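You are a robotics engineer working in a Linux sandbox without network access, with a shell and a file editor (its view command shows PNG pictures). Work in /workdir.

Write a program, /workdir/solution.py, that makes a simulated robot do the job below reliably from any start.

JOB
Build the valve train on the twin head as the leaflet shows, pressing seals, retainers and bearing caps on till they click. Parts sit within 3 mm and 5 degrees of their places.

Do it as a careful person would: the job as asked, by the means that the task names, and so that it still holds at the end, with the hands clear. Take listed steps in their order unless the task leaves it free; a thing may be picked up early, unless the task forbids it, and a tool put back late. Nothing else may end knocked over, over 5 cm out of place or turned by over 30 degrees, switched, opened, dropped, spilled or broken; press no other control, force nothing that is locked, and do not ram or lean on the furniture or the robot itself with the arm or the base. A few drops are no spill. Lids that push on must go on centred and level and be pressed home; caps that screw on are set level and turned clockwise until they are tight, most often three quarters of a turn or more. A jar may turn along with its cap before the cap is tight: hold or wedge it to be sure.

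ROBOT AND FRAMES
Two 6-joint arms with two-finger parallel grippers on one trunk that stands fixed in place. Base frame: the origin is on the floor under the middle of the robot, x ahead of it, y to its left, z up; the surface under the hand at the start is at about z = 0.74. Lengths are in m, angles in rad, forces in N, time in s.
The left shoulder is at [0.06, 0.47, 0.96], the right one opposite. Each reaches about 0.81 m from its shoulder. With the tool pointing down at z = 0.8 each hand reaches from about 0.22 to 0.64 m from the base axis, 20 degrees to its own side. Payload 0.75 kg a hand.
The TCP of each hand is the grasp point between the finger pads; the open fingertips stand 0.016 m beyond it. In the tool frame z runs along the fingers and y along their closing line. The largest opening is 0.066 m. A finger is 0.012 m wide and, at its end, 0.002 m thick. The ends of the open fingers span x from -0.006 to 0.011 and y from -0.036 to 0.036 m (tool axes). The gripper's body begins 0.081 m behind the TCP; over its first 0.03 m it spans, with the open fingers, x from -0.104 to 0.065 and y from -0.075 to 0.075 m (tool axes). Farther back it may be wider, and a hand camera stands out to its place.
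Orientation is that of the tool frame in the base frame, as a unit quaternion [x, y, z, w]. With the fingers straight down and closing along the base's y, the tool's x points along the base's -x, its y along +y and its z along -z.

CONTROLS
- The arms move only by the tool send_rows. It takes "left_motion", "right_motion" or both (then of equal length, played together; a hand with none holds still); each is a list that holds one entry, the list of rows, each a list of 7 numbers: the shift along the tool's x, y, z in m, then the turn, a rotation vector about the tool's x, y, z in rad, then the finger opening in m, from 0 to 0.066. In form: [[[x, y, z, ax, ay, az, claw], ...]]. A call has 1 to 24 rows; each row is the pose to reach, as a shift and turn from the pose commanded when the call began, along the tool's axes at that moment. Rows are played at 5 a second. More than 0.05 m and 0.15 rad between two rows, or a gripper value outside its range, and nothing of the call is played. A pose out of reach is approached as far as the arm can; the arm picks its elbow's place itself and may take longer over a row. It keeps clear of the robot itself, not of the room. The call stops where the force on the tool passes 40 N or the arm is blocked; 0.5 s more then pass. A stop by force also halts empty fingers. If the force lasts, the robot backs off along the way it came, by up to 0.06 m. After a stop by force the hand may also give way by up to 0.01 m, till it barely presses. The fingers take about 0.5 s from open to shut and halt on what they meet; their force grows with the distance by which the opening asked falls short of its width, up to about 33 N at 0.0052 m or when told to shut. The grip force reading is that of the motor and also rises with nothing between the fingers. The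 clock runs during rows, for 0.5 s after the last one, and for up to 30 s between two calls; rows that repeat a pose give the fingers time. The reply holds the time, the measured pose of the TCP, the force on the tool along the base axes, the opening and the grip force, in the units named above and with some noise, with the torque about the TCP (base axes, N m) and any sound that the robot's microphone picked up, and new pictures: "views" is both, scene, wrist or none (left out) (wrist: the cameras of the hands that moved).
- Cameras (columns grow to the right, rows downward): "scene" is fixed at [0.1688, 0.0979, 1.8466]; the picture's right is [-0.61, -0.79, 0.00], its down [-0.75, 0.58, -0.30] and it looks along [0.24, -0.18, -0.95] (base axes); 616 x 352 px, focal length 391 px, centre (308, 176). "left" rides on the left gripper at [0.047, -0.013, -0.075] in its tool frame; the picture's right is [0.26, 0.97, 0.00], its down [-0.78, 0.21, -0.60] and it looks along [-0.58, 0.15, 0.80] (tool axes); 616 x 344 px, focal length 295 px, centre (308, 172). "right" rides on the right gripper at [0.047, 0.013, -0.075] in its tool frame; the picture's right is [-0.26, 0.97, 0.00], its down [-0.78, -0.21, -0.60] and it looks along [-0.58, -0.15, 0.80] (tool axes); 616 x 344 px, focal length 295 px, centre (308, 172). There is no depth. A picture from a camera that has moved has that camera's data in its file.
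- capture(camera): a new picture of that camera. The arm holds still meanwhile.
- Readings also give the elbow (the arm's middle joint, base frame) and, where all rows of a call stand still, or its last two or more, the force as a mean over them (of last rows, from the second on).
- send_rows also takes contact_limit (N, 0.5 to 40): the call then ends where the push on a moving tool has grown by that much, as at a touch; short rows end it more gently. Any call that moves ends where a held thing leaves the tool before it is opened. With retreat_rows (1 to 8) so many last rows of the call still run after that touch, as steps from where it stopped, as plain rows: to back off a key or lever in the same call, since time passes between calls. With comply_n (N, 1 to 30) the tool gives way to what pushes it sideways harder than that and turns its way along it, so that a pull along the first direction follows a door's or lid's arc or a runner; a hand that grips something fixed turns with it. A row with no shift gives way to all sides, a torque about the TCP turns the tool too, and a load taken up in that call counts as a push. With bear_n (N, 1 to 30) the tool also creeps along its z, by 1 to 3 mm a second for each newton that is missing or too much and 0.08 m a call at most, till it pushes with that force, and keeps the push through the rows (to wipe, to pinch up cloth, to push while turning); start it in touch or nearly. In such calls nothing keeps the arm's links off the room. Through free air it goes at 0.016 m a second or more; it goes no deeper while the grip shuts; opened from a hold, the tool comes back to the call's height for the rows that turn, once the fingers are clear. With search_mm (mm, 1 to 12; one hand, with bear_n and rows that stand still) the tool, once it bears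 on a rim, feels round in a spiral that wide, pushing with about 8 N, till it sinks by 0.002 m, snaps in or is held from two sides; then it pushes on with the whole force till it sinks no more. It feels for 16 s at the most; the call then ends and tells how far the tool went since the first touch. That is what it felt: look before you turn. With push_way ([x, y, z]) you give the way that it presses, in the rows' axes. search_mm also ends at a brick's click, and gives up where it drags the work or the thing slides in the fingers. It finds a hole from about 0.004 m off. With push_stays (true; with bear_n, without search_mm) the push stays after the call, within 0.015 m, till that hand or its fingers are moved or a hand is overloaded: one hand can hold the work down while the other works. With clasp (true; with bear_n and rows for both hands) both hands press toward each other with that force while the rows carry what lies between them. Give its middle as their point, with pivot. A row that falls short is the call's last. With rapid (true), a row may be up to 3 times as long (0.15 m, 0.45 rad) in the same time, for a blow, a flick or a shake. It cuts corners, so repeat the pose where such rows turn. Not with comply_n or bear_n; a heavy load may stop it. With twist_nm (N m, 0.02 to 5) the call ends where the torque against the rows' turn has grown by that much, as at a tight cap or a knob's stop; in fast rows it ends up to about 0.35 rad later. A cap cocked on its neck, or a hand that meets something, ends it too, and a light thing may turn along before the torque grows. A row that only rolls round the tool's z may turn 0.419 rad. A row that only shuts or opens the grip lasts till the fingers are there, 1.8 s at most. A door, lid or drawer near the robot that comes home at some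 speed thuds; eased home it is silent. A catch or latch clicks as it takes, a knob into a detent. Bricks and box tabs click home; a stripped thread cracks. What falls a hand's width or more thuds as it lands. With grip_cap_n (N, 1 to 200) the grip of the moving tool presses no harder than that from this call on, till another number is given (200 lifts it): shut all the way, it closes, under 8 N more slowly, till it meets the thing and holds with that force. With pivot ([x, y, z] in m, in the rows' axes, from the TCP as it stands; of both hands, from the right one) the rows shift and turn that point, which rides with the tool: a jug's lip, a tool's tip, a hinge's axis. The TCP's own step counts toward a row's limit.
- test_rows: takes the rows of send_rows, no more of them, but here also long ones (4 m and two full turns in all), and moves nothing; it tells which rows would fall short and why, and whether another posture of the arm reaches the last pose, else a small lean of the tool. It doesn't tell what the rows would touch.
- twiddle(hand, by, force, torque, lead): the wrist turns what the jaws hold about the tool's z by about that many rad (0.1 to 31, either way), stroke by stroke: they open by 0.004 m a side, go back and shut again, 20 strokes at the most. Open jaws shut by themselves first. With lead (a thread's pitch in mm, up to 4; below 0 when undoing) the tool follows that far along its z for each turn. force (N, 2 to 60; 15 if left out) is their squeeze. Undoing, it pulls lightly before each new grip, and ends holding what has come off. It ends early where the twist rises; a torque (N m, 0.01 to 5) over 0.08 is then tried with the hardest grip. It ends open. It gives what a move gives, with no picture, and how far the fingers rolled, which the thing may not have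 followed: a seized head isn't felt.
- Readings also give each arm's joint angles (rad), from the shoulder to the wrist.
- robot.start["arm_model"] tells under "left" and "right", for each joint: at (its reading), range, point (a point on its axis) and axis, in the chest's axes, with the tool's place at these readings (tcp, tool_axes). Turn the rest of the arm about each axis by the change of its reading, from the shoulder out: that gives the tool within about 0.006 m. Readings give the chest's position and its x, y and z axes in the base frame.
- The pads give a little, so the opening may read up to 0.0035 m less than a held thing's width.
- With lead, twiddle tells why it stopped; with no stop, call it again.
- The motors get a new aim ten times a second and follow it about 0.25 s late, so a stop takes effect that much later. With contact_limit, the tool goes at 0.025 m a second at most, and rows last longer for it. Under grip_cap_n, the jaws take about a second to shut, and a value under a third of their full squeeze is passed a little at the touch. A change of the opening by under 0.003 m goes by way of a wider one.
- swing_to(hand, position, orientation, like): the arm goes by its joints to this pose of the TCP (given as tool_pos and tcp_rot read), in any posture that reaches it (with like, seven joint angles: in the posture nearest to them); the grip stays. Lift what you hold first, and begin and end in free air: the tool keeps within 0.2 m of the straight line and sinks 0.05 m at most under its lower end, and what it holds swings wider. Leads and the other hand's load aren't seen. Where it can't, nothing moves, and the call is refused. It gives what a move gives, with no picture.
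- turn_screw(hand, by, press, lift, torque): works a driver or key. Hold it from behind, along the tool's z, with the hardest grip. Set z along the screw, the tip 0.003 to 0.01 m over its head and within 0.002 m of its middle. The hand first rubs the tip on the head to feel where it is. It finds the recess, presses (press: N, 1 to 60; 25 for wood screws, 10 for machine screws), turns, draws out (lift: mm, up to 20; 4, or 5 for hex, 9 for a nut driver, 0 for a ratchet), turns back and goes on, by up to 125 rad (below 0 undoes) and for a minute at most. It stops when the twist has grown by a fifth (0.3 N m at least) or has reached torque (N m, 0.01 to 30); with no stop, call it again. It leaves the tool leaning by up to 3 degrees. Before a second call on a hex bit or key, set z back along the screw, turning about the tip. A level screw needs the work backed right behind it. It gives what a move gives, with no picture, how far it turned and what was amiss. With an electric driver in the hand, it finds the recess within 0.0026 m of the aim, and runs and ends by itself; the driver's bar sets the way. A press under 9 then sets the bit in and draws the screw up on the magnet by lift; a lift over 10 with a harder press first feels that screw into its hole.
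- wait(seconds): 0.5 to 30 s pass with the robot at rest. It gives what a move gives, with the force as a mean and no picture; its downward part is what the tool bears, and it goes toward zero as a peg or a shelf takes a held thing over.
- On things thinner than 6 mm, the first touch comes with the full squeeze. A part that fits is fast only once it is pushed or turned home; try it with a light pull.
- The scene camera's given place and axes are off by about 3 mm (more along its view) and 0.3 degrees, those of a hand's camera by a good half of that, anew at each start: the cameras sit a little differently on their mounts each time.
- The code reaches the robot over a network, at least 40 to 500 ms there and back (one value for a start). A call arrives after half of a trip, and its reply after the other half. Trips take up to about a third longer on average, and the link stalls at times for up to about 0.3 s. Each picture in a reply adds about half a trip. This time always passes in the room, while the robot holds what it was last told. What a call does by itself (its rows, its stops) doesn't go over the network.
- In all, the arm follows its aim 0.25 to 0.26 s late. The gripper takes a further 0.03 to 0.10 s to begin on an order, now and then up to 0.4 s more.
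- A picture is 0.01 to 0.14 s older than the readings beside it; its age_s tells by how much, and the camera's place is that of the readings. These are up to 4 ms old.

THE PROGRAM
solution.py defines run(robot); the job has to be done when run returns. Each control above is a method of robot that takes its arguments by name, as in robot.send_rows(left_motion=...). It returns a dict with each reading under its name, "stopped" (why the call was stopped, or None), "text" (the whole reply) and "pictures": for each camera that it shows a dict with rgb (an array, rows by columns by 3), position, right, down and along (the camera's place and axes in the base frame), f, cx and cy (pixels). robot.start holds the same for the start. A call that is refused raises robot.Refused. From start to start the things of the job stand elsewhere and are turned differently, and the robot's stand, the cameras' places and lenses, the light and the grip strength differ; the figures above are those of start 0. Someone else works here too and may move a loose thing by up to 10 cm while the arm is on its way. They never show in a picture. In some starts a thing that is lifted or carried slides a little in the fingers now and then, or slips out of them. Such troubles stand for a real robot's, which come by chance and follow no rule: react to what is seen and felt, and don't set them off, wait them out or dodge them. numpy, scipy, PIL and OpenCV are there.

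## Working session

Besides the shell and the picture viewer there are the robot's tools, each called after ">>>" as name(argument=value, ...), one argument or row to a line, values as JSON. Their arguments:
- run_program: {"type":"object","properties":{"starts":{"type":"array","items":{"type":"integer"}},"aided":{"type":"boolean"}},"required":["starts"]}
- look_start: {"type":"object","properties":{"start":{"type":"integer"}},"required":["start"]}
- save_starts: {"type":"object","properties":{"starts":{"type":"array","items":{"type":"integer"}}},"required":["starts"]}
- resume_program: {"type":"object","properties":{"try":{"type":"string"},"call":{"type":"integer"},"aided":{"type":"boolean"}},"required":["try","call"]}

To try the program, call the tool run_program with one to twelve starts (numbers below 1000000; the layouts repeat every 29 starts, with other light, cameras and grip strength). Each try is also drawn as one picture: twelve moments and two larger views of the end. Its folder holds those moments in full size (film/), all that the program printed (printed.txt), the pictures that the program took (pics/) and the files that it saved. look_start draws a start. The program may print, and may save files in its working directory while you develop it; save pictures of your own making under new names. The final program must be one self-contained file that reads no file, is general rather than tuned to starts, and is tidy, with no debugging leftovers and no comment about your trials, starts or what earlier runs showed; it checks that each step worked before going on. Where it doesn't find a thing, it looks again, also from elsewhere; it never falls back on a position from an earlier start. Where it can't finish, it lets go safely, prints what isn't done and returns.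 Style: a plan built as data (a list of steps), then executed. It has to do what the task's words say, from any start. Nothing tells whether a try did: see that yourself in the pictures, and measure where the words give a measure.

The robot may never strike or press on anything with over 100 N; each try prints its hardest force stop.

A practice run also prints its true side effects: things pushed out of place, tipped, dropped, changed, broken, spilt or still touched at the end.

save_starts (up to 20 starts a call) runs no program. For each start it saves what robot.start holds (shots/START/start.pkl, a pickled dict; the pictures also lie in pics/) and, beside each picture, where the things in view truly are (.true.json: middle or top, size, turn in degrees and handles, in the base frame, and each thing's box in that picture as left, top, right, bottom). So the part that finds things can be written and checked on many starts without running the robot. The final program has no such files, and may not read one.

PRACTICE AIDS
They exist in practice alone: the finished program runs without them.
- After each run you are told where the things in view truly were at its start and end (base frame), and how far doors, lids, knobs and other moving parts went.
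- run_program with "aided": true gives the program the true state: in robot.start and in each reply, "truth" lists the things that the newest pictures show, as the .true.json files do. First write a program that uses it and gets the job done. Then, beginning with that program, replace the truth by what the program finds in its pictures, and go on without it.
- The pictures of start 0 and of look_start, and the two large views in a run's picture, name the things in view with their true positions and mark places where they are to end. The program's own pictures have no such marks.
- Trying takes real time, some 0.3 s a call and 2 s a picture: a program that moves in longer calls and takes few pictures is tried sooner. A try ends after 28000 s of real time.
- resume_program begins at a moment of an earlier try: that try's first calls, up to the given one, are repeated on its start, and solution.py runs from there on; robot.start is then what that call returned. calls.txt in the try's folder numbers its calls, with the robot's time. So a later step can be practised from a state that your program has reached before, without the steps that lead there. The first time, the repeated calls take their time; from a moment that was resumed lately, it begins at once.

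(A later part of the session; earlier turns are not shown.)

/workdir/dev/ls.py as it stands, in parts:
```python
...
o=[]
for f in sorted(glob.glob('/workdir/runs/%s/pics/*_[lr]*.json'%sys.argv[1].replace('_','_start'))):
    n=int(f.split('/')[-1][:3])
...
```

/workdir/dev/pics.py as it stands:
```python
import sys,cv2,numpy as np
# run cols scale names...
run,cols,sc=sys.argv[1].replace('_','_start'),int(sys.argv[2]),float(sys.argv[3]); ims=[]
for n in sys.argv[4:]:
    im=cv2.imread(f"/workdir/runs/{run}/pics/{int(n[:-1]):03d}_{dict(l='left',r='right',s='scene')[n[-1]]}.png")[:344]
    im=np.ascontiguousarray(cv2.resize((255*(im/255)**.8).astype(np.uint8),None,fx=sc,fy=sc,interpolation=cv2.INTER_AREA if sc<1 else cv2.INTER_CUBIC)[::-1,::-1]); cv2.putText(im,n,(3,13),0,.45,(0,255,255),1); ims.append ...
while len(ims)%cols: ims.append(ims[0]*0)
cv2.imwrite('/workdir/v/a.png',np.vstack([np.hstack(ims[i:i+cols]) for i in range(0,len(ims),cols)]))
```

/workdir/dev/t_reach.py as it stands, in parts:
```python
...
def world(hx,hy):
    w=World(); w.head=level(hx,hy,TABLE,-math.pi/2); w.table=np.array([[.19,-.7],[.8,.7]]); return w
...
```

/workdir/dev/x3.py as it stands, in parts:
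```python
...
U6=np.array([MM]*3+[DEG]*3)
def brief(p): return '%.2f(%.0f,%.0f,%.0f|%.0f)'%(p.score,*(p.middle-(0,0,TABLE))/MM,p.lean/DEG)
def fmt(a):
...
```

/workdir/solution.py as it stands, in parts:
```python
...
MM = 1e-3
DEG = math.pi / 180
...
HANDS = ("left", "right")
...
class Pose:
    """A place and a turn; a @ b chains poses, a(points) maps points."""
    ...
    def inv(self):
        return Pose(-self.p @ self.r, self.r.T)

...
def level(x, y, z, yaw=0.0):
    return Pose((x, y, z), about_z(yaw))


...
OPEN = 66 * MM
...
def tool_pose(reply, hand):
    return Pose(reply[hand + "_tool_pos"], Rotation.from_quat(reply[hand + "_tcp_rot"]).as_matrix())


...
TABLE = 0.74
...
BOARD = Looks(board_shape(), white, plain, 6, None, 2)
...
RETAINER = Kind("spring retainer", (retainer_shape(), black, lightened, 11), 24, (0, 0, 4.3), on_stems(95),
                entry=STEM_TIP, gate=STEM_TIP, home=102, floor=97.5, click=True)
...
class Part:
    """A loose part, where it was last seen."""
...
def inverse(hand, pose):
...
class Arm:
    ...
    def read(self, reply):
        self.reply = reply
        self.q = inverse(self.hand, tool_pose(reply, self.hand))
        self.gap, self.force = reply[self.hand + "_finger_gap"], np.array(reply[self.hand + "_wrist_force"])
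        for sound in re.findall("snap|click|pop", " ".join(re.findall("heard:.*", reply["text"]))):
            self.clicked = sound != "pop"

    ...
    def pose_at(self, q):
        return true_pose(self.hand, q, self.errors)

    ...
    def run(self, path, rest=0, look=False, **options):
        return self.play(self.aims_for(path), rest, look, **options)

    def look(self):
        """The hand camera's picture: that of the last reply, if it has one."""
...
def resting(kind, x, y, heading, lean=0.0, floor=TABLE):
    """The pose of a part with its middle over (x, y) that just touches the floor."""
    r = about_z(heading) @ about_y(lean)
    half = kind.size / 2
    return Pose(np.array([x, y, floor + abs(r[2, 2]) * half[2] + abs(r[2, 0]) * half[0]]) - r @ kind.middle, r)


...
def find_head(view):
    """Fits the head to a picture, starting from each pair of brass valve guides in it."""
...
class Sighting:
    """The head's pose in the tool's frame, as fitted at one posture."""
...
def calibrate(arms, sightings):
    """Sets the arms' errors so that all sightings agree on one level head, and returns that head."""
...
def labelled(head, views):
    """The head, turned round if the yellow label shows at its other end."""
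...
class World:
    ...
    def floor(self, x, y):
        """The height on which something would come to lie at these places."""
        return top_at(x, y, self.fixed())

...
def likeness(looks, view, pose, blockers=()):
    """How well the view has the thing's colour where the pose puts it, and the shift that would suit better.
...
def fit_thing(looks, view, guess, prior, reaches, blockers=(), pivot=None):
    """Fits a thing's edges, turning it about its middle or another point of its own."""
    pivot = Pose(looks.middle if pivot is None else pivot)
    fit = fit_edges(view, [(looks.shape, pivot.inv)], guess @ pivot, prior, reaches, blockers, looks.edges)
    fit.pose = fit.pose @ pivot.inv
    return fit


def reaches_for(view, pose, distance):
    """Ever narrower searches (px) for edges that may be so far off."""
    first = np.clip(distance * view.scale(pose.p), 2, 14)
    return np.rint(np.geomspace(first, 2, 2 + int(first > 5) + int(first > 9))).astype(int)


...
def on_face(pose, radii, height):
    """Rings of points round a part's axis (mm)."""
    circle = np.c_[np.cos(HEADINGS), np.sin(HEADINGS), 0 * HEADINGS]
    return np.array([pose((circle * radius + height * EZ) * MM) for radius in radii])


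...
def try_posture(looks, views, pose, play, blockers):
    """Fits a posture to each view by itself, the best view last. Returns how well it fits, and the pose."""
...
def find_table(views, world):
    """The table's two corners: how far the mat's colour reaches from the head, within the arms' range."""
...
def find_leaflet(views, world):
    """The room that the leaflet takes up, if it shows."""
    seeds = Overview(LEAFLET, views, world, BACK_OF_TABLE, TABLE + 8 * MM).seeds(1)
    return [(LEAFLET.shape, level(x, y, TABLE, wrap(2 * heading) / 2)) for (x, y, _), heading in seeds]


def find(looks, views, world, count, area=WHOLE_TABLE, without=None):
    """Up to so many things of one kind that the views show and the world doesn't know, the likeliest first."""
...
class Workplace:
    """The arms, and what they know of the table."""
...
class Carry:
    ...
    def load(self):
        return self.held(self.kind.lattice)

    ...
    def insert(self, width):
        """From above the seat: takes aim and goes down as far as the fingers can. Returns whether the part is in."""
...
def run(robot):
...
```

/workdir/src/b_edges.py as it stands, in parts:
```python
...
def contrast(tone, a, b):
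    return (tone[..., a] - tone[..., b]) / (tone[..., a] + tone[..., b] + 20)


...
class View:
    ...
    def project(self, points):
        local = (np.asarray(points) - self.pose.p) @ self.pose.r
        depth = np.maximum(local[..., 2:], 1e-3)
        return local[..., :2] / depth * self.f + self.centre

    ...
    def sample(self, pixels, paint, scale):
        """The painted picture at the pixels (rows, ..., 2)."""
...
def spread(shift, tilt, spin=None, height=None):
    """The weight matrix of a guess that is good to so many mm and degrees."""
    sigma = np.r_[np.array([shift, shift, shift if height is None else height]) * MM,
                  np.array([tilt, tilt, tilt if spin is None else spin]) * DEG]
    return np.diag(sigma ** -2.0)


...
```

```bash
cd /workdir; sed -n 1,137p src/h_find.py | sed -n 1,90p; echo ...; sed -n 172,359p src/h_find.py
```

```text
# ---------------------------------------------------------------- finding loose things

WHOLE_TABLE = ((0.16, -0.68), (0.80, 0.68))
BACK_OF_TABLE = ((0.50, -0.60), (1.0, 0.45))
OWN_COLOURS = (rubber, coil, black)


class Overview:
    """Views laid together as seen from above: a thing's colour, and the run of edges, at the height of its rim."""

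    def __init__(self, looks, views, world, area, highest):
        self.looks, self.cell = looks, max(looks.size.max() / 95, 1.4 * MM)
        x, y = np.meshgrid(*(np.arange(low, high, self.cell) for low, high in zip(*area)), indexing="ij")
        floor = world.floor(x, y)
        self.free = (floor <= highest) & (top_at(x, y, world.keep_out) == TABLE)
        self.points = np.dstack([x, y, np.where(self.free, floor, TABLE) + looks.rim + (looks is CAMSHAFT) * 23 * MM])
        sums = np.zeros(x.shape + (4,), np.float32)
        for view in views:
            coarse = self.points[2::5, 2::5]
            seen = view.shows(coarse, 0) & (np.linalg.norm(coarse - view.pose.p, axis=2) < 0.5)
            seen[seen] = ~hidden(coarse[seen], view.pose.p, [(HEAD, world.head)], -2 * MM)
            if seen.sum() > 3:
                window = tuple(slice(5 * index.min(), 5 * index.max() + 5) for index in np.nonzero(seen))
                mask = np.pad(seen, (0, 1)).repeat(5, 0).repeat(5, 1)[:len(x), :x.shape[1]]
                sums[window] += self.evidence(view, self.points[window], mask[window])
        sums /= sums[..., 3:] + 0.01
        self.colour, self.edges = sums[..., 0], cv2.GaussianBlur(sums[..., 1:3], (0, 0), 1.0)

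    def evidence(self, view, points, mask):
        """Weighted layers: colour, the two parts of the edges' doubled angle, and the weight itself."""
        pixels, distance = view.project(points), np.linalg.norm(points - view.pose.p, axis=2)
        scale = view.f / np.median(distance[mask])
        image = view.sample(pixels, self.looks.edges, scale).reshape(mask.shape + (-1,))
        gy, gx = (cv2.Scharr(image, cv2.CV_32F, dx, 1 - dx).reshape(image.shape) / 32 for dx in (1, 0))
        strength = (gx * gx + gy * gy).mean(2) + 9
        layers = [view.sample(pixels, self.looks.colour, scale), (gx * gx - gy * gy).mean(2) / strength,
                  (2 * gx * gy).mean(2) / strength, np.ones(mask.shape)]
        return np.dstack(layers) * (mask * view.open_at(pixels) * (0.3 / distance) ** 4)[..., None]

    def outline_match(self, heading):
        """How well the edges follow the thing's rim if it stands at each cell."""
        points, tangents = self.looks.shape.outline(9 * EZ)
        keep = (abs(points[:, 2] - self.looks.rim) < 1.5 * MM + (self.looks is CAMSHAFT) * 6 * MM) & (abs(tangents[:, 2]) < 0.7)
        cells = np.rint(points[keep] @ about_z(heading).T / self.cell).astype(int)[:, :2]
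        doubled = 2 * (np.arctan2(tangents[keep, 1], tangents[keep, 0]) + heading)
        half, match = abs(cells).max(), 0
        for layer, part in enumerate((np.cos(doubled), np.sin(doubled))):
            kernel = np.zeros((2 * half + 1,) * 2, np.float32)
            np.add.at(kernel, tuple((cells + half).T), -part / len(cells))
            match = match + cv2.filter2D(self.edges[..., layer], -1, kernel, borderType=cv2.BORDER_CONSTANT)
        return match

    def colour_match(self, heading):
        """How well the colour has the thing's pattern if it stands at each cell."""
        reach = self.looks.size[:2] / 2 + abs(self.looks.middle[:2]) + 6 * MM
        steps = np.arange(-int(norm(reach) / self.cell), int(norm(reach) / self.cell) + 1) * self.cell
        points = np.dstack(np.meshgrid(steps, steps, -0.03, indexing="ij")) @ about_z(heading)
        near = (abs(points[..., :2]) < reach).all(2)
        own, other = (shape.front(points[near], 9 * EZ) for shape in self.looks.skin)
        kernel = np.zeros(near.shape, np.float32)
        kernel[near] = np.where(own > other, 1 / (own > other).sum(), -1 / (own <= other).sum())
        return cv2.filter2D(self.colour, -1, kernel, borderType=cv2.BORDER_CONSTANT)

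    def peaks(self, response, least, count):
        response, found = response * self.free, []
        while len(found) < count and response.max() > least:
            i, j = np.unravel_index(response.argmax(), response.shape)
            found.append((i, j))
            cv2.circle(response, (int(j), int(i)), int(min(0.7 * self.looks.size[1], 0.03) / self.cell), -1, -1)
        return found

    def seeds(self, count):
        """The likeliest places of the thing, each with its heading."""
        looks = self.looks
        if looks.round:
            blur = looks.size[0] / 4 / self.cell
            colour = cv2.GaussianBlur(self.colour, (0, 0), blur)
            rims = [] if looks is SPRING else self.peaks(self.outline_match(0) * (0.15 + ramp(colour, 0, 0.4)), 0.1, count)
            spots = self.peaks(colour - cv2.GaussianBlur(self.colour, (0, 0), 2.5 * blur), 0.07, count)
            return [(self.points[a], 0) for a in rims + [a for a in spots if all(math.dist(a, b) > 1.3 * blur for b in rims)]]
        best, headings = np.zeros(self.colour.shape), np.zeros(self.colour.shape)
        for heading in np.arange(0, 2 * math.pi / len(looks.spins), 3.5 * self.cell / looks.size.max()):
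            match = self.outline_match(heading) + self.colour_match(heading)
            headings[match > best] = heading
            best = np.maximum(best, match)
        return [(self.points[cell], headings[cell]) for cell in self.peaks(best, 0.25, count)]


...


def on_face(pose, radii, height):
    """Rings of points round a part's axis (mm)."""
    circle = np.c_[np.cos(HEADINGS), np.sin(HEADINGS), 0 * HEADINGS]
    return np.array([pose((circle * radius + height * EZ) * MM) for radius in radii])


def shows_seated(view, world, kind, seat):
    """Whether a slanting view shows a part of this kind right down in the seat. It tells little along the line of sight.

    An empty bore has nearly a tappet's outline, but the black retainer shows in it. A camshaft can't lie aside in its
    saddles, but it may ride on a collar.
    """
    head = fit_head(view, world, world.head, seat, 4 * MM, [(kind.shape, world.head @ seat)])
    guesses = [(head @ seat).shifted(height * MM * EZ) for height in (0, 6, 12)]
    blockers = [(shape, head @ pose) for shape, pose in world.assembly()]
    prior, deepest = spread(1, 2, 1, 2), 10 * MM
    if kind is CAMSHAFT:
        aside = np.r_[head.r[:, 1], 0, 0, 0] / (0.1 * MM)
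        prior, deepest = spread(2, 2, 0.05, 3) + np.outer(aside, aside), 6 * MM
        guesses += [head @ seat @ Pose(np.array([3 * end, 0, 4.5]) * MM, about_y(-2.3 * end * DEG)) for end in (1, -1)]
    fit = fit_closely(kind, view, guesses, prior, 3 * MM, blockers)
    ends = kind.middle + kind.size * np.array([(-0.45, 0, 0), (0.45, 0, 0)] if kind.large else [(0, 0, 0.45)])
    off = fit.pose(ends) - guesses[0](ends)
    across = np.linalg.norm(np.cross(off, unit(guesses[0](ends) - view.pose.p)), axis=1).max()
    note("confirm", fit.share, fit.count, across / MM, angle_between(view.pose.p - fit.pose.p, EZ) / DEG, off / MM)
    mark(view, kind, fit.pose, blockers)
    if kind is TAPPET and view.sample(view.project(on_face(fit.pose, (6, 10), 24)), dark, 0).mean() > 0.04:
        return False
    return fit.share > 0.33 and fit.count > 20 and across < (2 if kind is TAPPET else 3.3) * MM and abs(off).max() < deepest


def merit(view, looks, pose, blockers):
    """How much of a thing a view shows, and how finely."""
    points = pose(looks.core(0.8))
    shown = view.shows(points, 3)
    shown[shown] = ~hidden(points[shown], view.pose.p, blockers, -3 * MM)
    return shown.mean() ** 3 / norm(pose.p - view.pose.p) if shown.mean() > 0.45 else 0


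def postures(looks, world, spot, heading):
    """Ways in which a thing may rest near a spot: its pose, how far (degrees) it may be tilted further, how usual it is."""
    x, y = spot[:2]
    floor = float(world.floor(x, y))
    if looks is CAMSHAFT:
        askew = [(26, 7, 4, 0.9), (26, -7, 4, 0.9), (40, 0, 4, 0.9)] * (looks in world.dropped)
        return [(Pose((x, y, TABLE + z * MM), about_z(heading + flip) @ about_y(lean * DEG)), play, usual)
                for z, lean, play, usual in [(30, 0, 1, 1), (16, -3, 1, 1)] + askew for flip in (0, math.pi)]
    ways = [(resting(looks, x, y, heading, 0, floor), 0.7, 1)]
    if looks.large:
        return ways
    floors = world.floor(x + 0.65 * looks.size[0] * np.cos(HEADINGS), y + 0.65 * looks.size[0] * np.sin(HEADINGS))
    if np.ptp(floors) > 3 * MM and looks.round:
        downhill = np.angle(np.exp(1j * HEADINGS[floors < floors.mean()]).sum())
        leans = (18, 36, 65, -65) if looks is SPRING else (18, 36)
        usual = 0.95 if np.ptp(floors) < 8 * MM else 0.75
        ways += [(resting(looks, x, y, downhill, lean * DEG, floors.min()), 6, usual) for lean in leans]
    usual = 1 if looks in (SEAL, SPRING) else 0.9 if looks in world.dropped else 0.6
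    headings = HEADINGS[:8] if looks is SPRING else HEADINGS[::2] if looks.round else (heading, heading + math.pi)
    ways += [(resting(looks, x, y, way, math.pi / 2, floor), 3, usual) for way in headings if usual > 0.6]
    return ways + [(resting(looks, x, y, heading, math.pi, floor), 0.7, usual)] * (looks is not SPRING)


def suits_mat(view, pose):
    """How well a camshaft goes with what shows at and beyond its ends, and beside it: the mat, or the rest under it."""
    def shares(paint, frame, along, across):
        """Of the points of a patch that are in sight, the share that has the paint and the share that has not."""
        pixels = view.project(frame([(x * MM, side * y * MM, 0) for x in along for y in across for side in (1, -1)]))
        seen = view.sample(pixels, paint, 0)[view.open_at(pixels)]
        return np.array([seen.sum(), (1 - seen).sum()]) / (len(seen) + 1)

    sideways = unit(np.cross(view.pose.p - pose.p, pose.r[:, 0]))
    facing = Pose(pose.p, np.c_[pose.r[:, 0], sideways, np.cross(pose.r[:, 0], sideways)])
    # Each patch: its paint, where it lies (mm), and how much it speaks against the pose to have and to lack the paint.
    patches = [(bare_mat, range(-104, -70, 4), (3,), (0.6, 0)), (bare_mat, range(80, 118, 4), (3,), (0.6, 0)),
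               (bare_mat, range(-150, -126, 4), (3,), (0, 0.25)), (bare_mat, range(148, 170, 4), (3,), (0, 0.25)),
               (dark, (117, 118), (13, 15, 17), (0, 0.4)), (dark, (-117, -118), (13, 15, 17), (0.3, 0))]
    doubts = [shares(paint, facing, along, across) @ weights for paint, along, across, weights in patches]
    bare, covered = shares(bare_mat, level(*pose.p[:2], TABLE + 6 * MM, pose.yaw), range(-80, 81, 8), (17,))
    doubts.append(0.37 * ((bare > 0.43 * covered) != (pose.p[2] < TABLE + 23 * MM)))
    return np.prod(1 - np.array(doubts))


def suits_face(view, pose):
    """How well a standing tappet's upper end looks as it should: evenly bright if closed, darker within the rim if open."""
    upright = pose.r[2, 2] > 0
    inner, rim = view.sample(view.project(on_face(pose, (11.3, 14), 24 if upright else 0.6)), plain, 0)[..., 0]
    closed = ramp(np.median(inner / (rim + 1)), 0.62, 0.85)
    if abs(pose.r[2, 2]) < 0.7:
        return 1
    return 0.55 + 0.45 * closed if upright else 1.35 - closed * (0.35 + 0.45 * ramp(view.scale(pose.p), 1200, 1700))


def credit(looks, view, fit, blockers):
    """How surely a fit shows the thing. Bare metal mirrors the mat and looks like much else: its whole outline must show."""
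    colour = likeness(looks, view, fit.pose, blockers)[0] / (0.7 if looks.colour is metal else 1)
    edges = fit.evenness if looks in (RETAINER, TAPPET, CAP) else fit.share
    if looks is CAMSHAFT:
        edges *= 1.7 * suits_mat(view, fit.pose)
    elif looks is TAPPET:
        edges *= suits_face(view, fit.pose)
    elif looks is SEAL or (looks is RETAINER and fit.pose.r[2, 2] < -0.7):
        edges *= 1.25 if looks is SEAL else 1.15
    return edges * min(colour, 1) ** 0.5 * min(fit.count / 12, 1)


def try_posture(looks, views, pose, play, blockers):
    """Fits a posture to each view by itself, the best view last. Returns how well it fits, and the pose."""
    score = total = 0
    for view, weight in views[::-1]:
        fitted = pose
        for _ in range(2 * (looks.round and looks.colour in OWN_COLOURS)):
            fitted = fitted.shifted(np.clip(likeness(looks, view, fitted, blockers)[1], -5 * MM, 5 * MM))
        prior = spread(4, play, 3 if looks.large else 12, 0.8 + play / 5)
        fit = fit_thing(looks, view, fitted, prior, reaches_for(view, pose, max(looks.size) ** 0.5 / 45), blockers)
        score += weight * credit(looks, view, fit, blockers)
        total += weight
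    return score / total, fit.pose


def likeliest(parts):
    return max(parts, key=lambda part: part.score)


def identify(looks, views, world, ways, without=None):
    """The thing in the likeliest of some postures at one spot, with a score from 0 to 1."""
    first = ways[0][0]
    spot = first(looks.middle)
    blockers = [body for body in world.bodies(without) if body[0].distance(body[1].inv(spot[None]))[0] < 0.08]
    views = sorted(((view, merit(view, looks, first, blockers)) for view in views), key=lambda pair: -pair[1])
    views = [pair for pair in views[:2] if pair[1] > 0.4 * views[0][1]]
    if not views:
        return Part(looks, first, 0)
    tried = []
    for pose, play, usual in ways:
        score, pose = try_posture(looks, views, pose, play, blockers)
        tried.append(Part(looks, pose, score * usual))
        if tried[0].score > 0.8:
            break
    best = likeliest(tried)
    if looks.round and 0.2 < best.score < 0.8:
        score, pose = try_posture(looks, views, best.pose, 12, blockers)
        best = likeliest([best, Part(looks, pose, score * 0.8 * ways[tried.index(best)][2])])
    if looks is SPRING and best.lean > math.pi / 2:
        best.pose = best.pose @ looks.end_for_end
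    return best


def collides(part, bodies):
    """Whether a part would stand in one of the bodies."""
    core = part.pose(part.kind.core(0.45))
    return any((shape.distance(pose.inv(core)) < -1.5 * MM).mean() > 0.15 for shape, pose in bodies)


def find_table(views, world):
    """The table's two corners: how far the mat's colour reaches from the head, within the arms' range."""
    x, y = np.meshgrid(np.arange(0.1, 0.7, 5 * MM), np.arange(-0.6, 0.6, 5 * MM), indexing="ij")
    points = np.dstack([x, y, np.full(x.shape, TABLE)])
    shown = np.array([view.shows(points) for view in views]) & (top_at(x, y, world.obstacles()) == TABLE)
    bare = shown * [view.sample(view.project(points), bare_mat, 0) for view in views]
    limits = []
    for places, middle, others in ((x[:, 0], world.head.p[0], (0, 2)), (y[0], world.head.p[1], (0, 1))):
        beyond = np.r_[places[[0, -1]], places[bare.sum(others) <= 0.2 * shown.sum(others)]]
        limits.append((beyond[beyond < middle].max(), beyond[beyond > middle].min()))
    return np.transpose(limits)


def find_leaflet(views, world):
    """The room that the leaflet takes up, if it shows."""
    seeds = Overview(LEAFLET, views, world, BACK_OF_TABLE, TABLE + 8 * MM).seeds(1)
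    return [(LEAFLET.shape, level(x, y, TABLE, wrap(2 * heading) / 2)) for (x, y, _), heading in seeds]


def find(looks, views, world, count, area=WHOLE_TABLE, without=None):
    """Up to so many things of one kind that the views show and the world doesn't know, the likeliest first."""
    fallen = looks in world.dropped
    seeds = Overview(looks, views, world, area, TABLE + (0.2 if fallen else 8 * MM)).seeds(2 * count + 4)
    spots = [postures(looks, world, *seed) for seed in seeds]
    for seat in world.free_seats(looks) if fallen else ():
        if (area[0] < (world.head @ seat).p[:2]).all() and ((world.head @ seat).p[:2] < area[1]).all():
            spots.append([((world.head @ seat).shifted(height * MM * EZ), 3, 0.9) for height in (0, 6, 12, 18)])
    found, bodies = [], world.obstacles(without)
    for part in sorted((identify(looks, views, world, ways, without) for ways in spots), key=world.belief, reverse=True):
        others = [(looks.shape, other.pose) for other in found]
        if part.score > 0.15 and not collides(part, others + bodies * (world.seat_under(part) is None)):
            found.append(part)
    return found[:count]
```

```bash
cd /workdir; export OMP_NUM_THREADS=1; python dev/pics.py 029_151 3 1 348l 349l 350l 353l 397l 417l; cp v/a.png v/b.png; python dev/pics.py 029_161 3 0.9 488l 490l 500l 502l 510l 513l 566l 620l 621l 628l 629l 641l
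```

```text
(no output)
```

View /workdir/v/b.png

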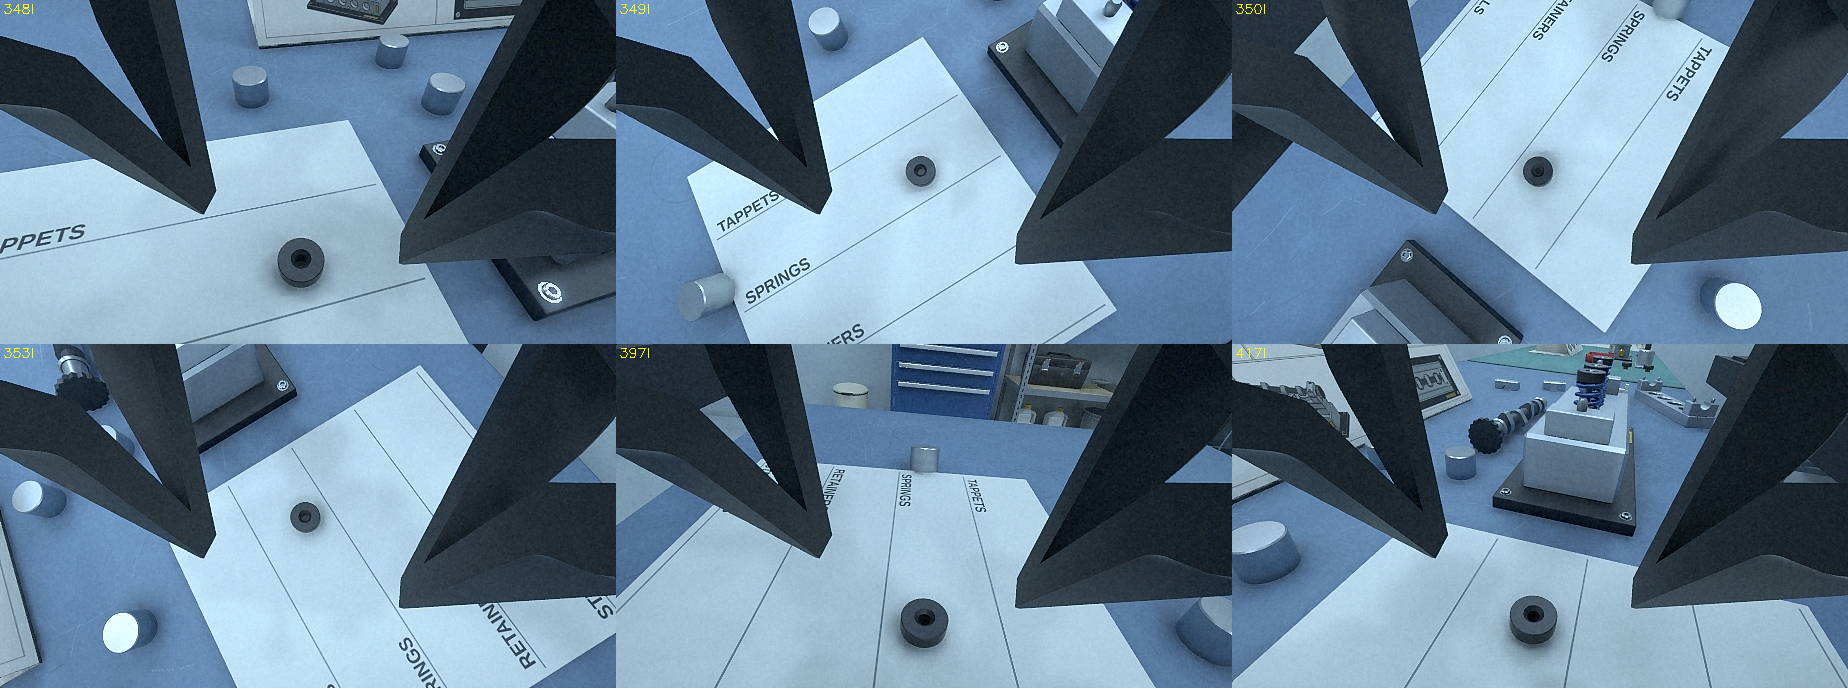

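View /workdir/v/a.png

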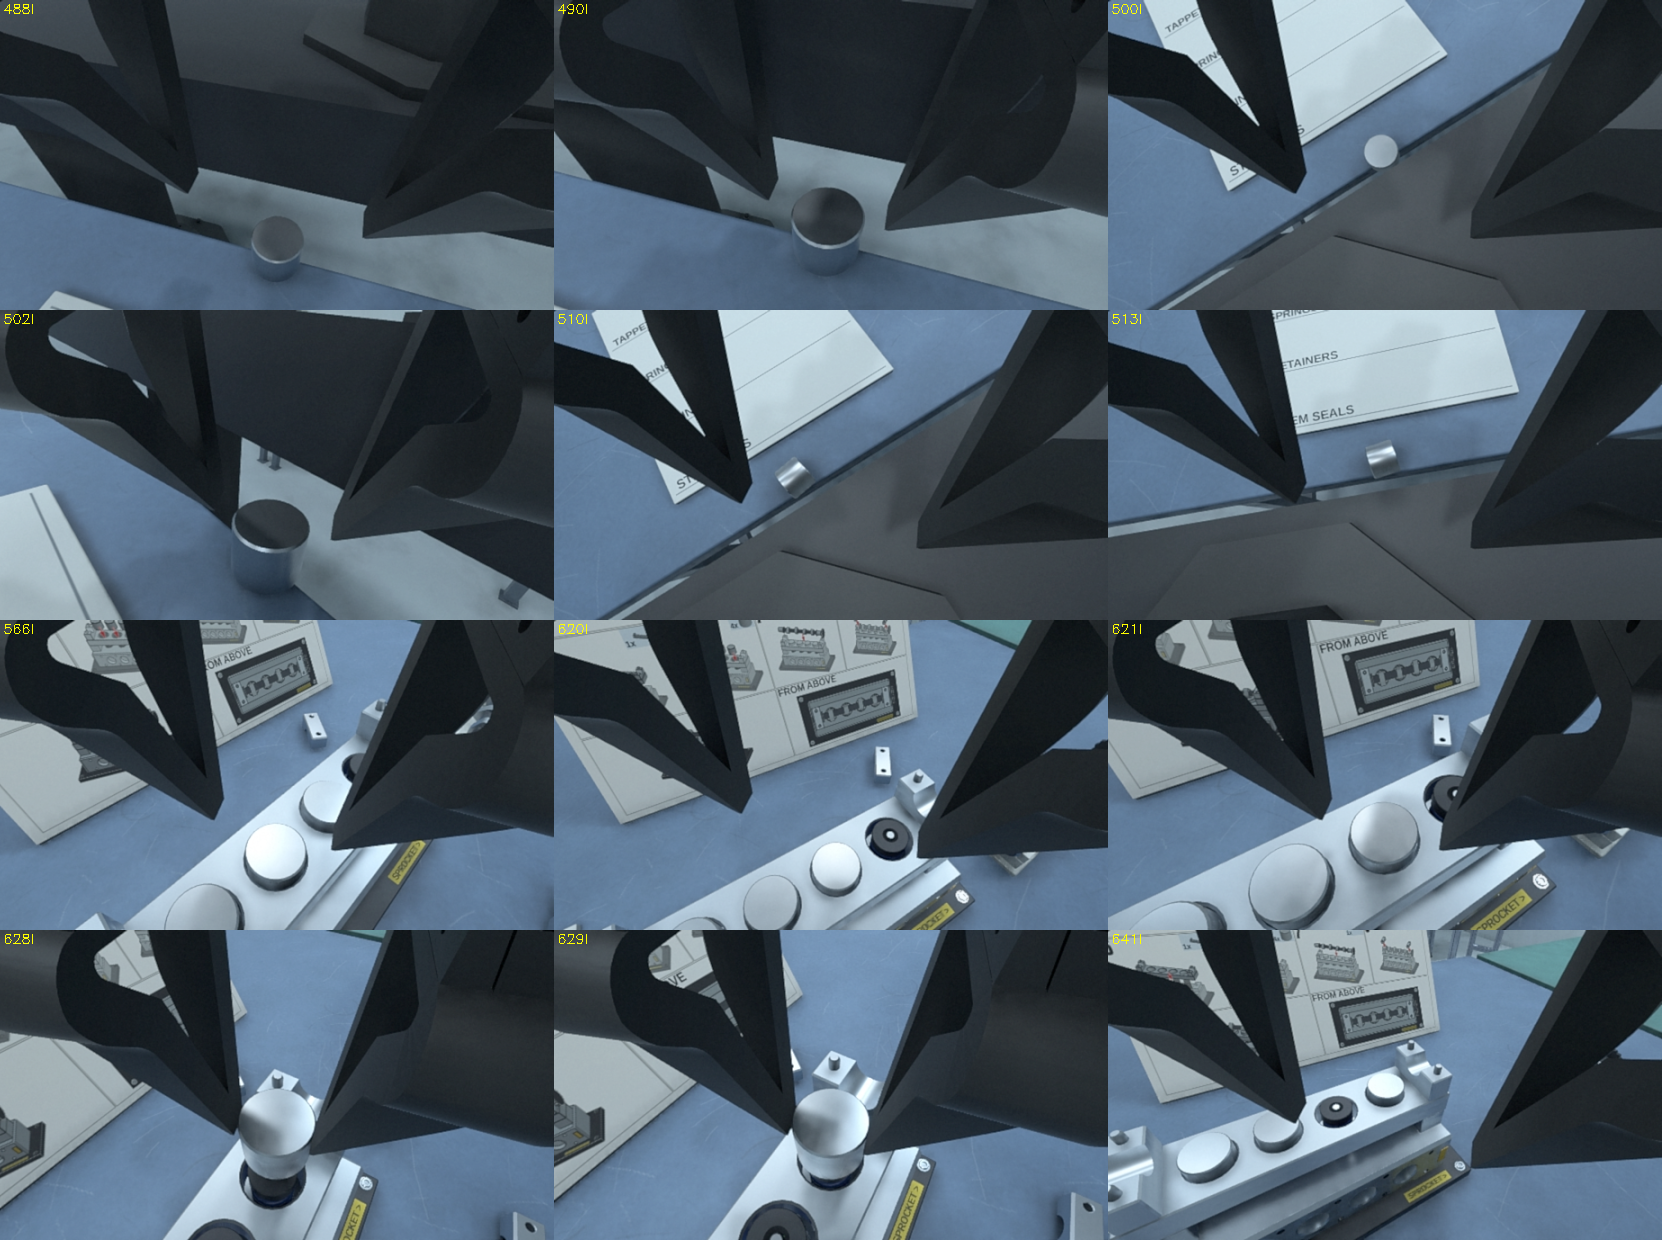

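>>> save_starts(
  starts=[151,161,158],
)

```text
shots/151: start.pkl, pics/000_scene.true.json, pics/000_right.true.json, pics/000_left.true.json
shots/161: start.pkl, pics/000_scene.true.json, pics/000_right.true.json, pics/000_left.true.json
shots/158: start.pkl, pics/000_scene.true.json, pics/000_right.true.json, pics/000_left.true.json
```

```bash
cd /workdir; export OMP_NUM_THREADS=1; nproc; sed -n 136,245p src/b_edges.py | sed -n 1,125p; sed -n 91,117p src/h_find.py; cat dev/t6.py | head -40; grep -n "^SURE" src/*.py; sed -n 1,12p src/g_world.py
```

```text
1


# ---------------------------------------------------------------- pictures

MAT_COLOUR = np.array([100.0, 130.0, 165.0])


def ramp(value, zero, one):
    return np.clip((value - zero) / (one - zero), 0, 1)


def contrast(tone, a, b):
    return (tone[..., a] - tone[..., b]) / (tone[..., a] + tone[..., b] + 20)


# Paints: each turns a picture in nominal light, with so many pixels to the metre, into one that brings something out.

def plain(tone, scale):
    return tone


def lightened(tone, scale):
    return 23 * np.sqrt(tone)


def rubber_edges(tone, scale):
    light = lightened(tone, scale)
    return np.dstack([2.2 * (light[..., 1] - light[..., 2]), 0.8 * light[..., 1]])


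def dark(tone, scale):
    return ramp(tone[..., 2], 100, 75)


def bare_mat(tone, scale):
    return ramp(abs(contrast(tone, 2, 0) - 0.23) + abs(contrast(tone, 2, 1) - 0.11), 0.08, 0.05) * (1 - dark(tone, scale))


def rubber(tone, scale):
    return ramp(contrast(tone, 1, 2), -0.06, 0.03) * ramp(contrast(tone, 1, 0), 0.06, 0.14)


def closed_up(image, width):
    size = int(np.clip(width, 3, 35)) | 1
    return cv2.morphologyEx(image, cv2.MORPH_CLOSE, cv2.getStructuringElement(cv2.MORPH_ELLIPSE, (size, size)))


def coil(tone, scale):
    """The blue of springs, closed up between the coils."""
    return closed_up(ramp(contrast(tone, 2, 1), 0.14, 0.25), 11 * MM * scale)


def wire_edges(tone, scale):
    """The blue of springs, against mat, white and black alike."""
    return 7 * np.clip(tone @ np.float32([0.55, -1, 0.455]), 0, 18)


def coil_edges(tone, scale):
    return closed_up(cv2.GaussianBlur(wire_edges(tone, scale), (0, 0), 0.6), 9 * MM * scale)


def black(tone, scale):
    return ramp(tone[..., 2], 140, 105) * ramp(contrast(tone, 2, 0), 0.23, 0.18) * ramp(contrast(tone, 1, 2), 0.03, 0)


def grey(tone, scale):
    return ramp(contrast(tone, 2, 0), 0.2, 0.14)


def metal(tone, scale):
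    return grey(tone, scale) * ramp(tone[..., 1], 75, 105)


def white(tone, scale):
    return grey(tone, scale) * ramp(tone[..., 1], 140, 180)


def brass(tone, scale):
    return ramp(contrast(tone, 0, 2), 0.08, 0.2) * (tone[..., 0] > 0.9 * tone[..., 1])


class View:
    """A picture with its camera's pose (x right, y down, z along)."""

    def __init__(self, picture):
        self.rgb = np.asarray(picture["rgb"], np.uint8)
        self.f = float(picture["f"])
        self.centre = np.array([picture["cx"] - 0.5, picture["cy"] - 0.5])
        u, _, v = np.linalg.svd(np.array([picture["right"], picture["down"], picture["along"]], float).T)
        self.pose = Pose(picture["position"], u @ v)
        self.covered = np.zeros(self.rgb.shape[:2], np.uint8)
        self.mat = MAT_COLOUR

    def project(self, points):
        local = (np.asarray(points) - self.pose.p) @ self.pose.r
        depth = np.maximum(local[..., 2:], 1e-3)
        return local[..., :2] / depth * self.f + self.centre

    def scale(self, point):
        """Pixels to the metre at a point."""
        return self.f / max((point - self.pose.p) @ self.pose.r[:, 2], 0.02)

    def ray(self, pixels):
        flat = (np.asarray(pixels, float) - self.centre) / self.f
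        return np.concatenate([flat, np.ones(flat.shape[:-1] + (1,))], -1) @ self.pose.r.T

    def at_height(self, pixels, z):
        rays = self.ray(pixels)
        return self.pose.p + rays * (z - self.pose.p[2]) / np.minimum(rays[..., 2:], -1e-3)

def likeness(looks, view, pose, blockers=()):
    """How well the view has the thing's colour where the pose puts it, and the shift that would suit better.

    What stands beside the thing may have the same colour, so the colour tells nothing there.
    """
    middle = pose(looks.middle)
    scale, outline = view.scale(middle), view.project(pose(looks.corners))
    low, high = np.clip([outline.min(0) - 2 * MM * scale, outline.max(0) + 2 * MM * scale], 0, view.rgb.shape[1::-1])
    pixels = np.dstack(np.meshgrid(*np.linspace(low, high, 60 if looks.large else 26).T))
    seen = view.sample(pixels, looks.colour, scale)
    shown = view.open_at(pixels)
    pixels, seen = pixels[shown], seen[shown]
    behind = pose.inv(view.pose.p + view.ray(pixels) * (view.f / scale + norm(looks.size)))
    eye = pose.inv(view.pose.p)
    own, other = (shape.front(behind, eye) for shape in looks.skin)
    expected = own > other
    if expected.sum() < 4:
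        return 0.0, np.zeros(3)
    stray, shift = 0, np.zeros(3)
    if looks.colour in OWN_COLOURS:
        foot = view.at_height(pixels, pose(looks.corners)[:, 2].min() + 3 * MM)
        telling = ~hidden(foot, view.pose.p, blockers * looks.round, 1 * MM)
        stray = seen[telling & ~expected & (looks.shape.front(behind, eye, 12 * MM) >= 0)].sum()
        if min(expected @ telling.astype(int), seen @ telling) >= 2:
            centres = [np.average(pixels, 0, telling * weights) for weights in (expected, seen)]
            shift = np.diff(view.at_height(centres, middle[2]), axis=0)[0]
    return seen[expected].sum() / (expected.sum() + stray), shift
exec(open('/workdir/dev/sv.py').read())
import time
from multiprocessing import Pool
def one(run):
    out=[]; V,h,T,A=survey_of(run); W=World(); W.head=labelled(h,V); W.keep_out+=find_leaflet(V,W); out.append(f'{run[4:]} yaw {W.head.yaw/DEG:.0f}')
    for k,name,n in ((BOARD,'board',1),(HOUSING,'housing',1),(CAMSHAFT,'camshaft',1),(REST,'rest',1),(SPRING,'valve spring',4),(SEAL,'seal',4),(RETAINER,'retainer',4),(CAP,'cap',2),(TAPPET,'tappet',4)):
        t0=time.time(); F=find(k,V,W,n+1); tt=[t for t in T if t['name'].endswith(name)]; s=f'  {name[-7:]:7s} {time.time()-t0:3.0f}s'
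        for i,p in enumerate(F):
            t=min(tt,key=lambda t:norm(p.middle-t['centre']),default=None); d=norm(p.middle-t['centre'])/MM if t else 999
            s+=' |' if i==n else ''
            if d<25:
                tt.remove(t); s+=f' {p.score:.2f}:{d:.0f}'
                if k.round and (abs(p.lean/DEG-t['tilt'])>5 or t['tilt']>5): s+=f"({p.lean/DEG:.0f}/{t['tilt']})"
                if not k.round and abs(wrap(len(k.spins)*(p.pose.yaw-t['yaw']*DEG)))>.1: s+='(YAW)'
            else: s+=f' {p.score:.2f}?'+(f'[{p.middle[0]*100:.0f},{p.middle[1]*100:.0f},{p.middle[2]*100:.0f},{p.lean/DEG:.0f}]' if i<n else '')
        s+=''.join(f" MISS{t['centre']}{t['tilt']}" for t in tt)
        if 'MISS' in s or 'YAW' in s or k is SPRING or any(p.score<.5 for p in F[:n]) and isinstance(k,Kind) or any(p.score>.4 for p in F[n:]): out.append(s)
        if isinstance(k,Kind): W.parts+=F[:n]
        else: W.fixtures+=[(k.shape,level(*p.pose.p[:2],TABLE,p.pose.yaw)) for p in F[:n]]
    pickle.dump([(p.kind.name,p.pose.p,p.pose.r,p.score) for p in W.parts]+[('board' if s is BOARD.shape else 'rest',p.p,p.r,1) for s,p in W.fixtures]+[('leaflet',p.p,p.r,1) for s,p in W.keep_out[1:]],open(f'v/found_{run}.pkl','wb'))
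    return '\n'.join(out)
if __name__=='__main__':
    with Pool(2) as P:
        for o in P.imap(one,[r for r in RUNS if len(sys.argv)<2 or r.split('start')[1] in sys.argv[1:]]): print(o)
src/i_place.py:17:SURE = 0.35


# ---------------------------------------------------------------- what is known of the table

def stand_shape():
    """The robot's own stand."""
    shape = Shape()
    shape.box(-200, 176, -700, 700, 0, 100)
    return shape


def top_at(x, y, bodies):
```

```bash
cd /workdir; export OMP_NUM_THREADS=1; grep -n "def balance" -A28 src/b_edges.py; cat > dev/rp.py <<'E'
# replay of a final-build run from its pictures
import sys,glob,json,pickle,time,os
sys.path.insert(0,'/workdir'); import solution as S
from solution import *
from PIL import Image
def brief(p): return '%.2f(%.0f,%.0f,%.0f|%.0f)'%(p.score,*(p.middle-(0,0,TABLE))/MM,p.lean/DEG)
cam=lambda p: Pose(np.array(p['position']),np.linalg.svd(np.array([p['right'],p['down'],p['along']]).T)[0]@np.linalg.svd(np.array([p['right'],p['down'],p['along']]).T)[2])
class Replay:
    def __init__(s,run):
        s.dir='/workdir/runs/'+run.replace('_','_start'); s.start=pickle.load(open('/workdir/shots/%s/start.pkl'%run.split('_')[1],'rb'))
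        s.place=Workplace(s); s.m={h:tool_pose(s.start,h).inv@cam(s.start['pictures'][h]) for h in HANDS}
        s.files=sorted(f.split('/')[-1][:5].replace('_','') for f in glob.glob(s.dir+'/pics/*_[lr]*.json'))
        c=f'/workdir/v/rp_{run}.pkl'; P=s.place
        names=[n for n in s.files if int(n[:3])>0][:22]
        if os.path.exists(c):
            E,P.world.head=pickle.load(open(c,'rb'))
            for a,e in zip(P.arms,E): a.errors=e
            s.views=[s.view(n) for n in names]
        else:
            s.views=V=[s.view(n) for n in names]; sg=[]
            for v in V:
                f=find_head(v); sg+=[Sighting(v,f)] if f.share>.5 and f.count>150 else []
            h=calibrate(P.arms,sg)
            for v in V: v.pose=v.arm.pose_at(v.q)@v.arm.mount
            P.world.head=labelled(h,V); pickle.dump(([a.errors for a in P.arms],P.world.head),open(c,'wb'))
        w,V=P.world,s.views
        w.keep_out+=find_leaflet(V,w); b=find(BOARD,V,w,1); print('board',[brief(x) for x in b],[x.pose.yaw/DEG for x in b])
        w.fixtures+=[(BOARD.shape,level(*x.pose.p[:2],TABLE,x.pose.yaw)) for x in b]; w.table=find_table(V,w)
    def view(s,n,gap=OPEN):
        hand=dict(l='left',r='right')[n[-1]]; f=f'{s.dir}/pics/{int(n[:-1]):03d}_{hand}'
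        j=json.load(open(f+'.json')); j['rgb']=np.array(Image.open(f+'.png').convert('RGB'))
        a=s.place.arms[HANDS.index(hand)]; a.q=inverse(hand,cam(j)@s.m[hand].inv); a.gap=gap; a.reply={'pictures':{hand:j}}
        return a.look()
E
cat > dev/t151.py <<'E'
exec(open('/workdir/dev/rp.py').read())
R=Replay('029_151'); w=R.place.world
print([brief(p) for p in find(RETAINER,R.views,w,4)])
for n in '348l 349l 350l 353l 397l 417l'.split():
    v=R.view(n); part=Part(RETAINER,resting(RETAINER,.419,.242,0,0,float(w.floor(.419,.242))))
    sc,pose=try_posture(RETAINER,[(v,1)],part.pose,.7,[])
    fit=fit_thing(RETAINER,v,pose,spread(4,.7,12,.9),reaches_for(v,pose,3*MM),[])
    px=v.project(on_face(pose,(9,),11))[0]; tone=np.median(v.sample(px,plain,0),0)
    print(n,'score %.2f even %.2f share %.2f colour %.2f'%(sc,fit.evenness,fit.share,likeness(RETAINER,v,pose)[0]),'mat',np.round(v.mat),'tone',np.round(tone),'c20 %.2f c12 %.2f'%(contrast(tone,2,0),contrast(tone,1,2)),np.round(pose.p,3))
E
time python dev/t151.py
```

```text
269:    def balance(self, usual):
270-        """Takes the mat's colour as the measure of the light; the usual one where little mat shows."""
271-        pixels = self.rgb[::4, ::4][self.covered[::4, ::4] == 0] + 1.0
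272-        red, green, blue = pixels.T
273-        matlike = (blue > 1.35 * red) & (blue < 2.2 * red) & (blue > 1.1 * green) & (blue < 1.5 * green) & (green > 60)
274-        self.mat = np.median(pixels[matlike], 0) if matlike.sum() > 500 else usual
275-
276-
277-def edge_profiles(view, pixels, normals, reach, paint, scale):
278-    """How strong an edge lies across each normal, at whole pixels from -reach to reach."""
279-    spots = pixels[:, None] + np.arange(-reach - 1, reach + 2)[:, None] * normals[:, None]
280-    lanes = spots[:, :, None] + np.array([-1, 0, 1])[:, None] * (normals[:, ::-1] * (1, -1))[:, None, None]
281-    values = view.sample(lanes, paint, scale).reshape(lanes.shape[:3] + (-1,))
282-    ahead, aside = values[:, 2:] - values[:, :-2], values[:, :, 2] - values[:, :, 0]
283-    across = np.sqrt(((3 * ahead[:, :, 0] + 10 * ahead[:, :, 1] + 3 * ahead[:, :, 2]) ** 2).mean(2)) / 32
284-    along = np.sqrt(((3 * aside[:, :-2] + 10 * aside[:, 1:-1] + 3 * aside[:, 2:]) ** 2).mean(2)) / 32
285-    return across, (along < 0.55 * across + 0.5) & view.open_at(spots[:, 1:-1], 1)
286-
287-
288-def find_edges(view, pixels, normals, reach, paint, scale, keep=3):
289-    """The few strongest edges along each normal: their offsets (px) and strengths (0 to 1)."""
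290-    strength, valid = edge_profiles(view, pixels, normals, reach + 1, paint, scale)
291-    before, here, after = strength[:, :-2], strength[:, 1:-1], strength[:, 2:]
292-    peaks = np.where((here >= before) & (here > after) & valid[:, 1:-1] & (here > 2.5), here, 0)
293-    offsets = np.arange(-reach, reach + 1) + 0.5 * (after - before) / np.maximum(2 * here - before - after, 1e-3)
294-    best = np.argsort(-peaks, 1)[:, :keep]
295-    peaks = np.take_along_axis(peaks, best, 1)
296-    weights = np.minimum(peaks / 12, 1) * np.sqrt(peaks / (peaks[:, :1] + 1e-6))
297-    return np.where(peaks > 0, np.take_along_axis(offsets, best, 1), 99), weights
board ['0.86(395,299,3|0)'] [89.2066594099741]
['0.84(417,240,11|0)', '0.77(561,415,5|0)', '0.71(653,466,5|0)', '0.71(280,-147,5|0)']
348l score 0.18 even 0.89 share 0.92 colour 0.04 mat [140. 173. 196.] tone [35. 47. 63.] c20 0.24 c12 -0.13 [0.419 0.241 0.744]
349l score 0.13 even 0.86 share 0.91 colour 0.02 mat [156. 192. 217.] tone [36. 49. 67.] c20 0.25 c12 -0.13 [0.419 0.241 0.746]
350l score 0.14 even 0.86 share 0.90 colour 0.03 mat [130. 163. 189.] tone [26. 36. 49.] c20 0.24 c12 -0.13 [0.417 0.24  0.745]
353l score 0.13 even 0.89 share 0.94 colour 0.02 mat [152. 188. 213.] tone [32. 44. 59.] c20 0.25 c12 -0.13 [0.419 0.241 0.746]
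397l score 0.21 even 0.87 share 0.90 colour 0.06 mat [145. 179. 203.] tone [29. 41. 57.] c20 0.26 c12 -0.14 [0.419 0.242 0.745]
417l score 0.23 even 0.92 share 0.95 colour 0.06 mat [133. 165. 187.] tone [41. 57. 77.] c20 0.26 c12 -0.13 [0.418 0.239 0.745]
real	0m12.011s
user	0m10.769s
sys	0m0.916s
```

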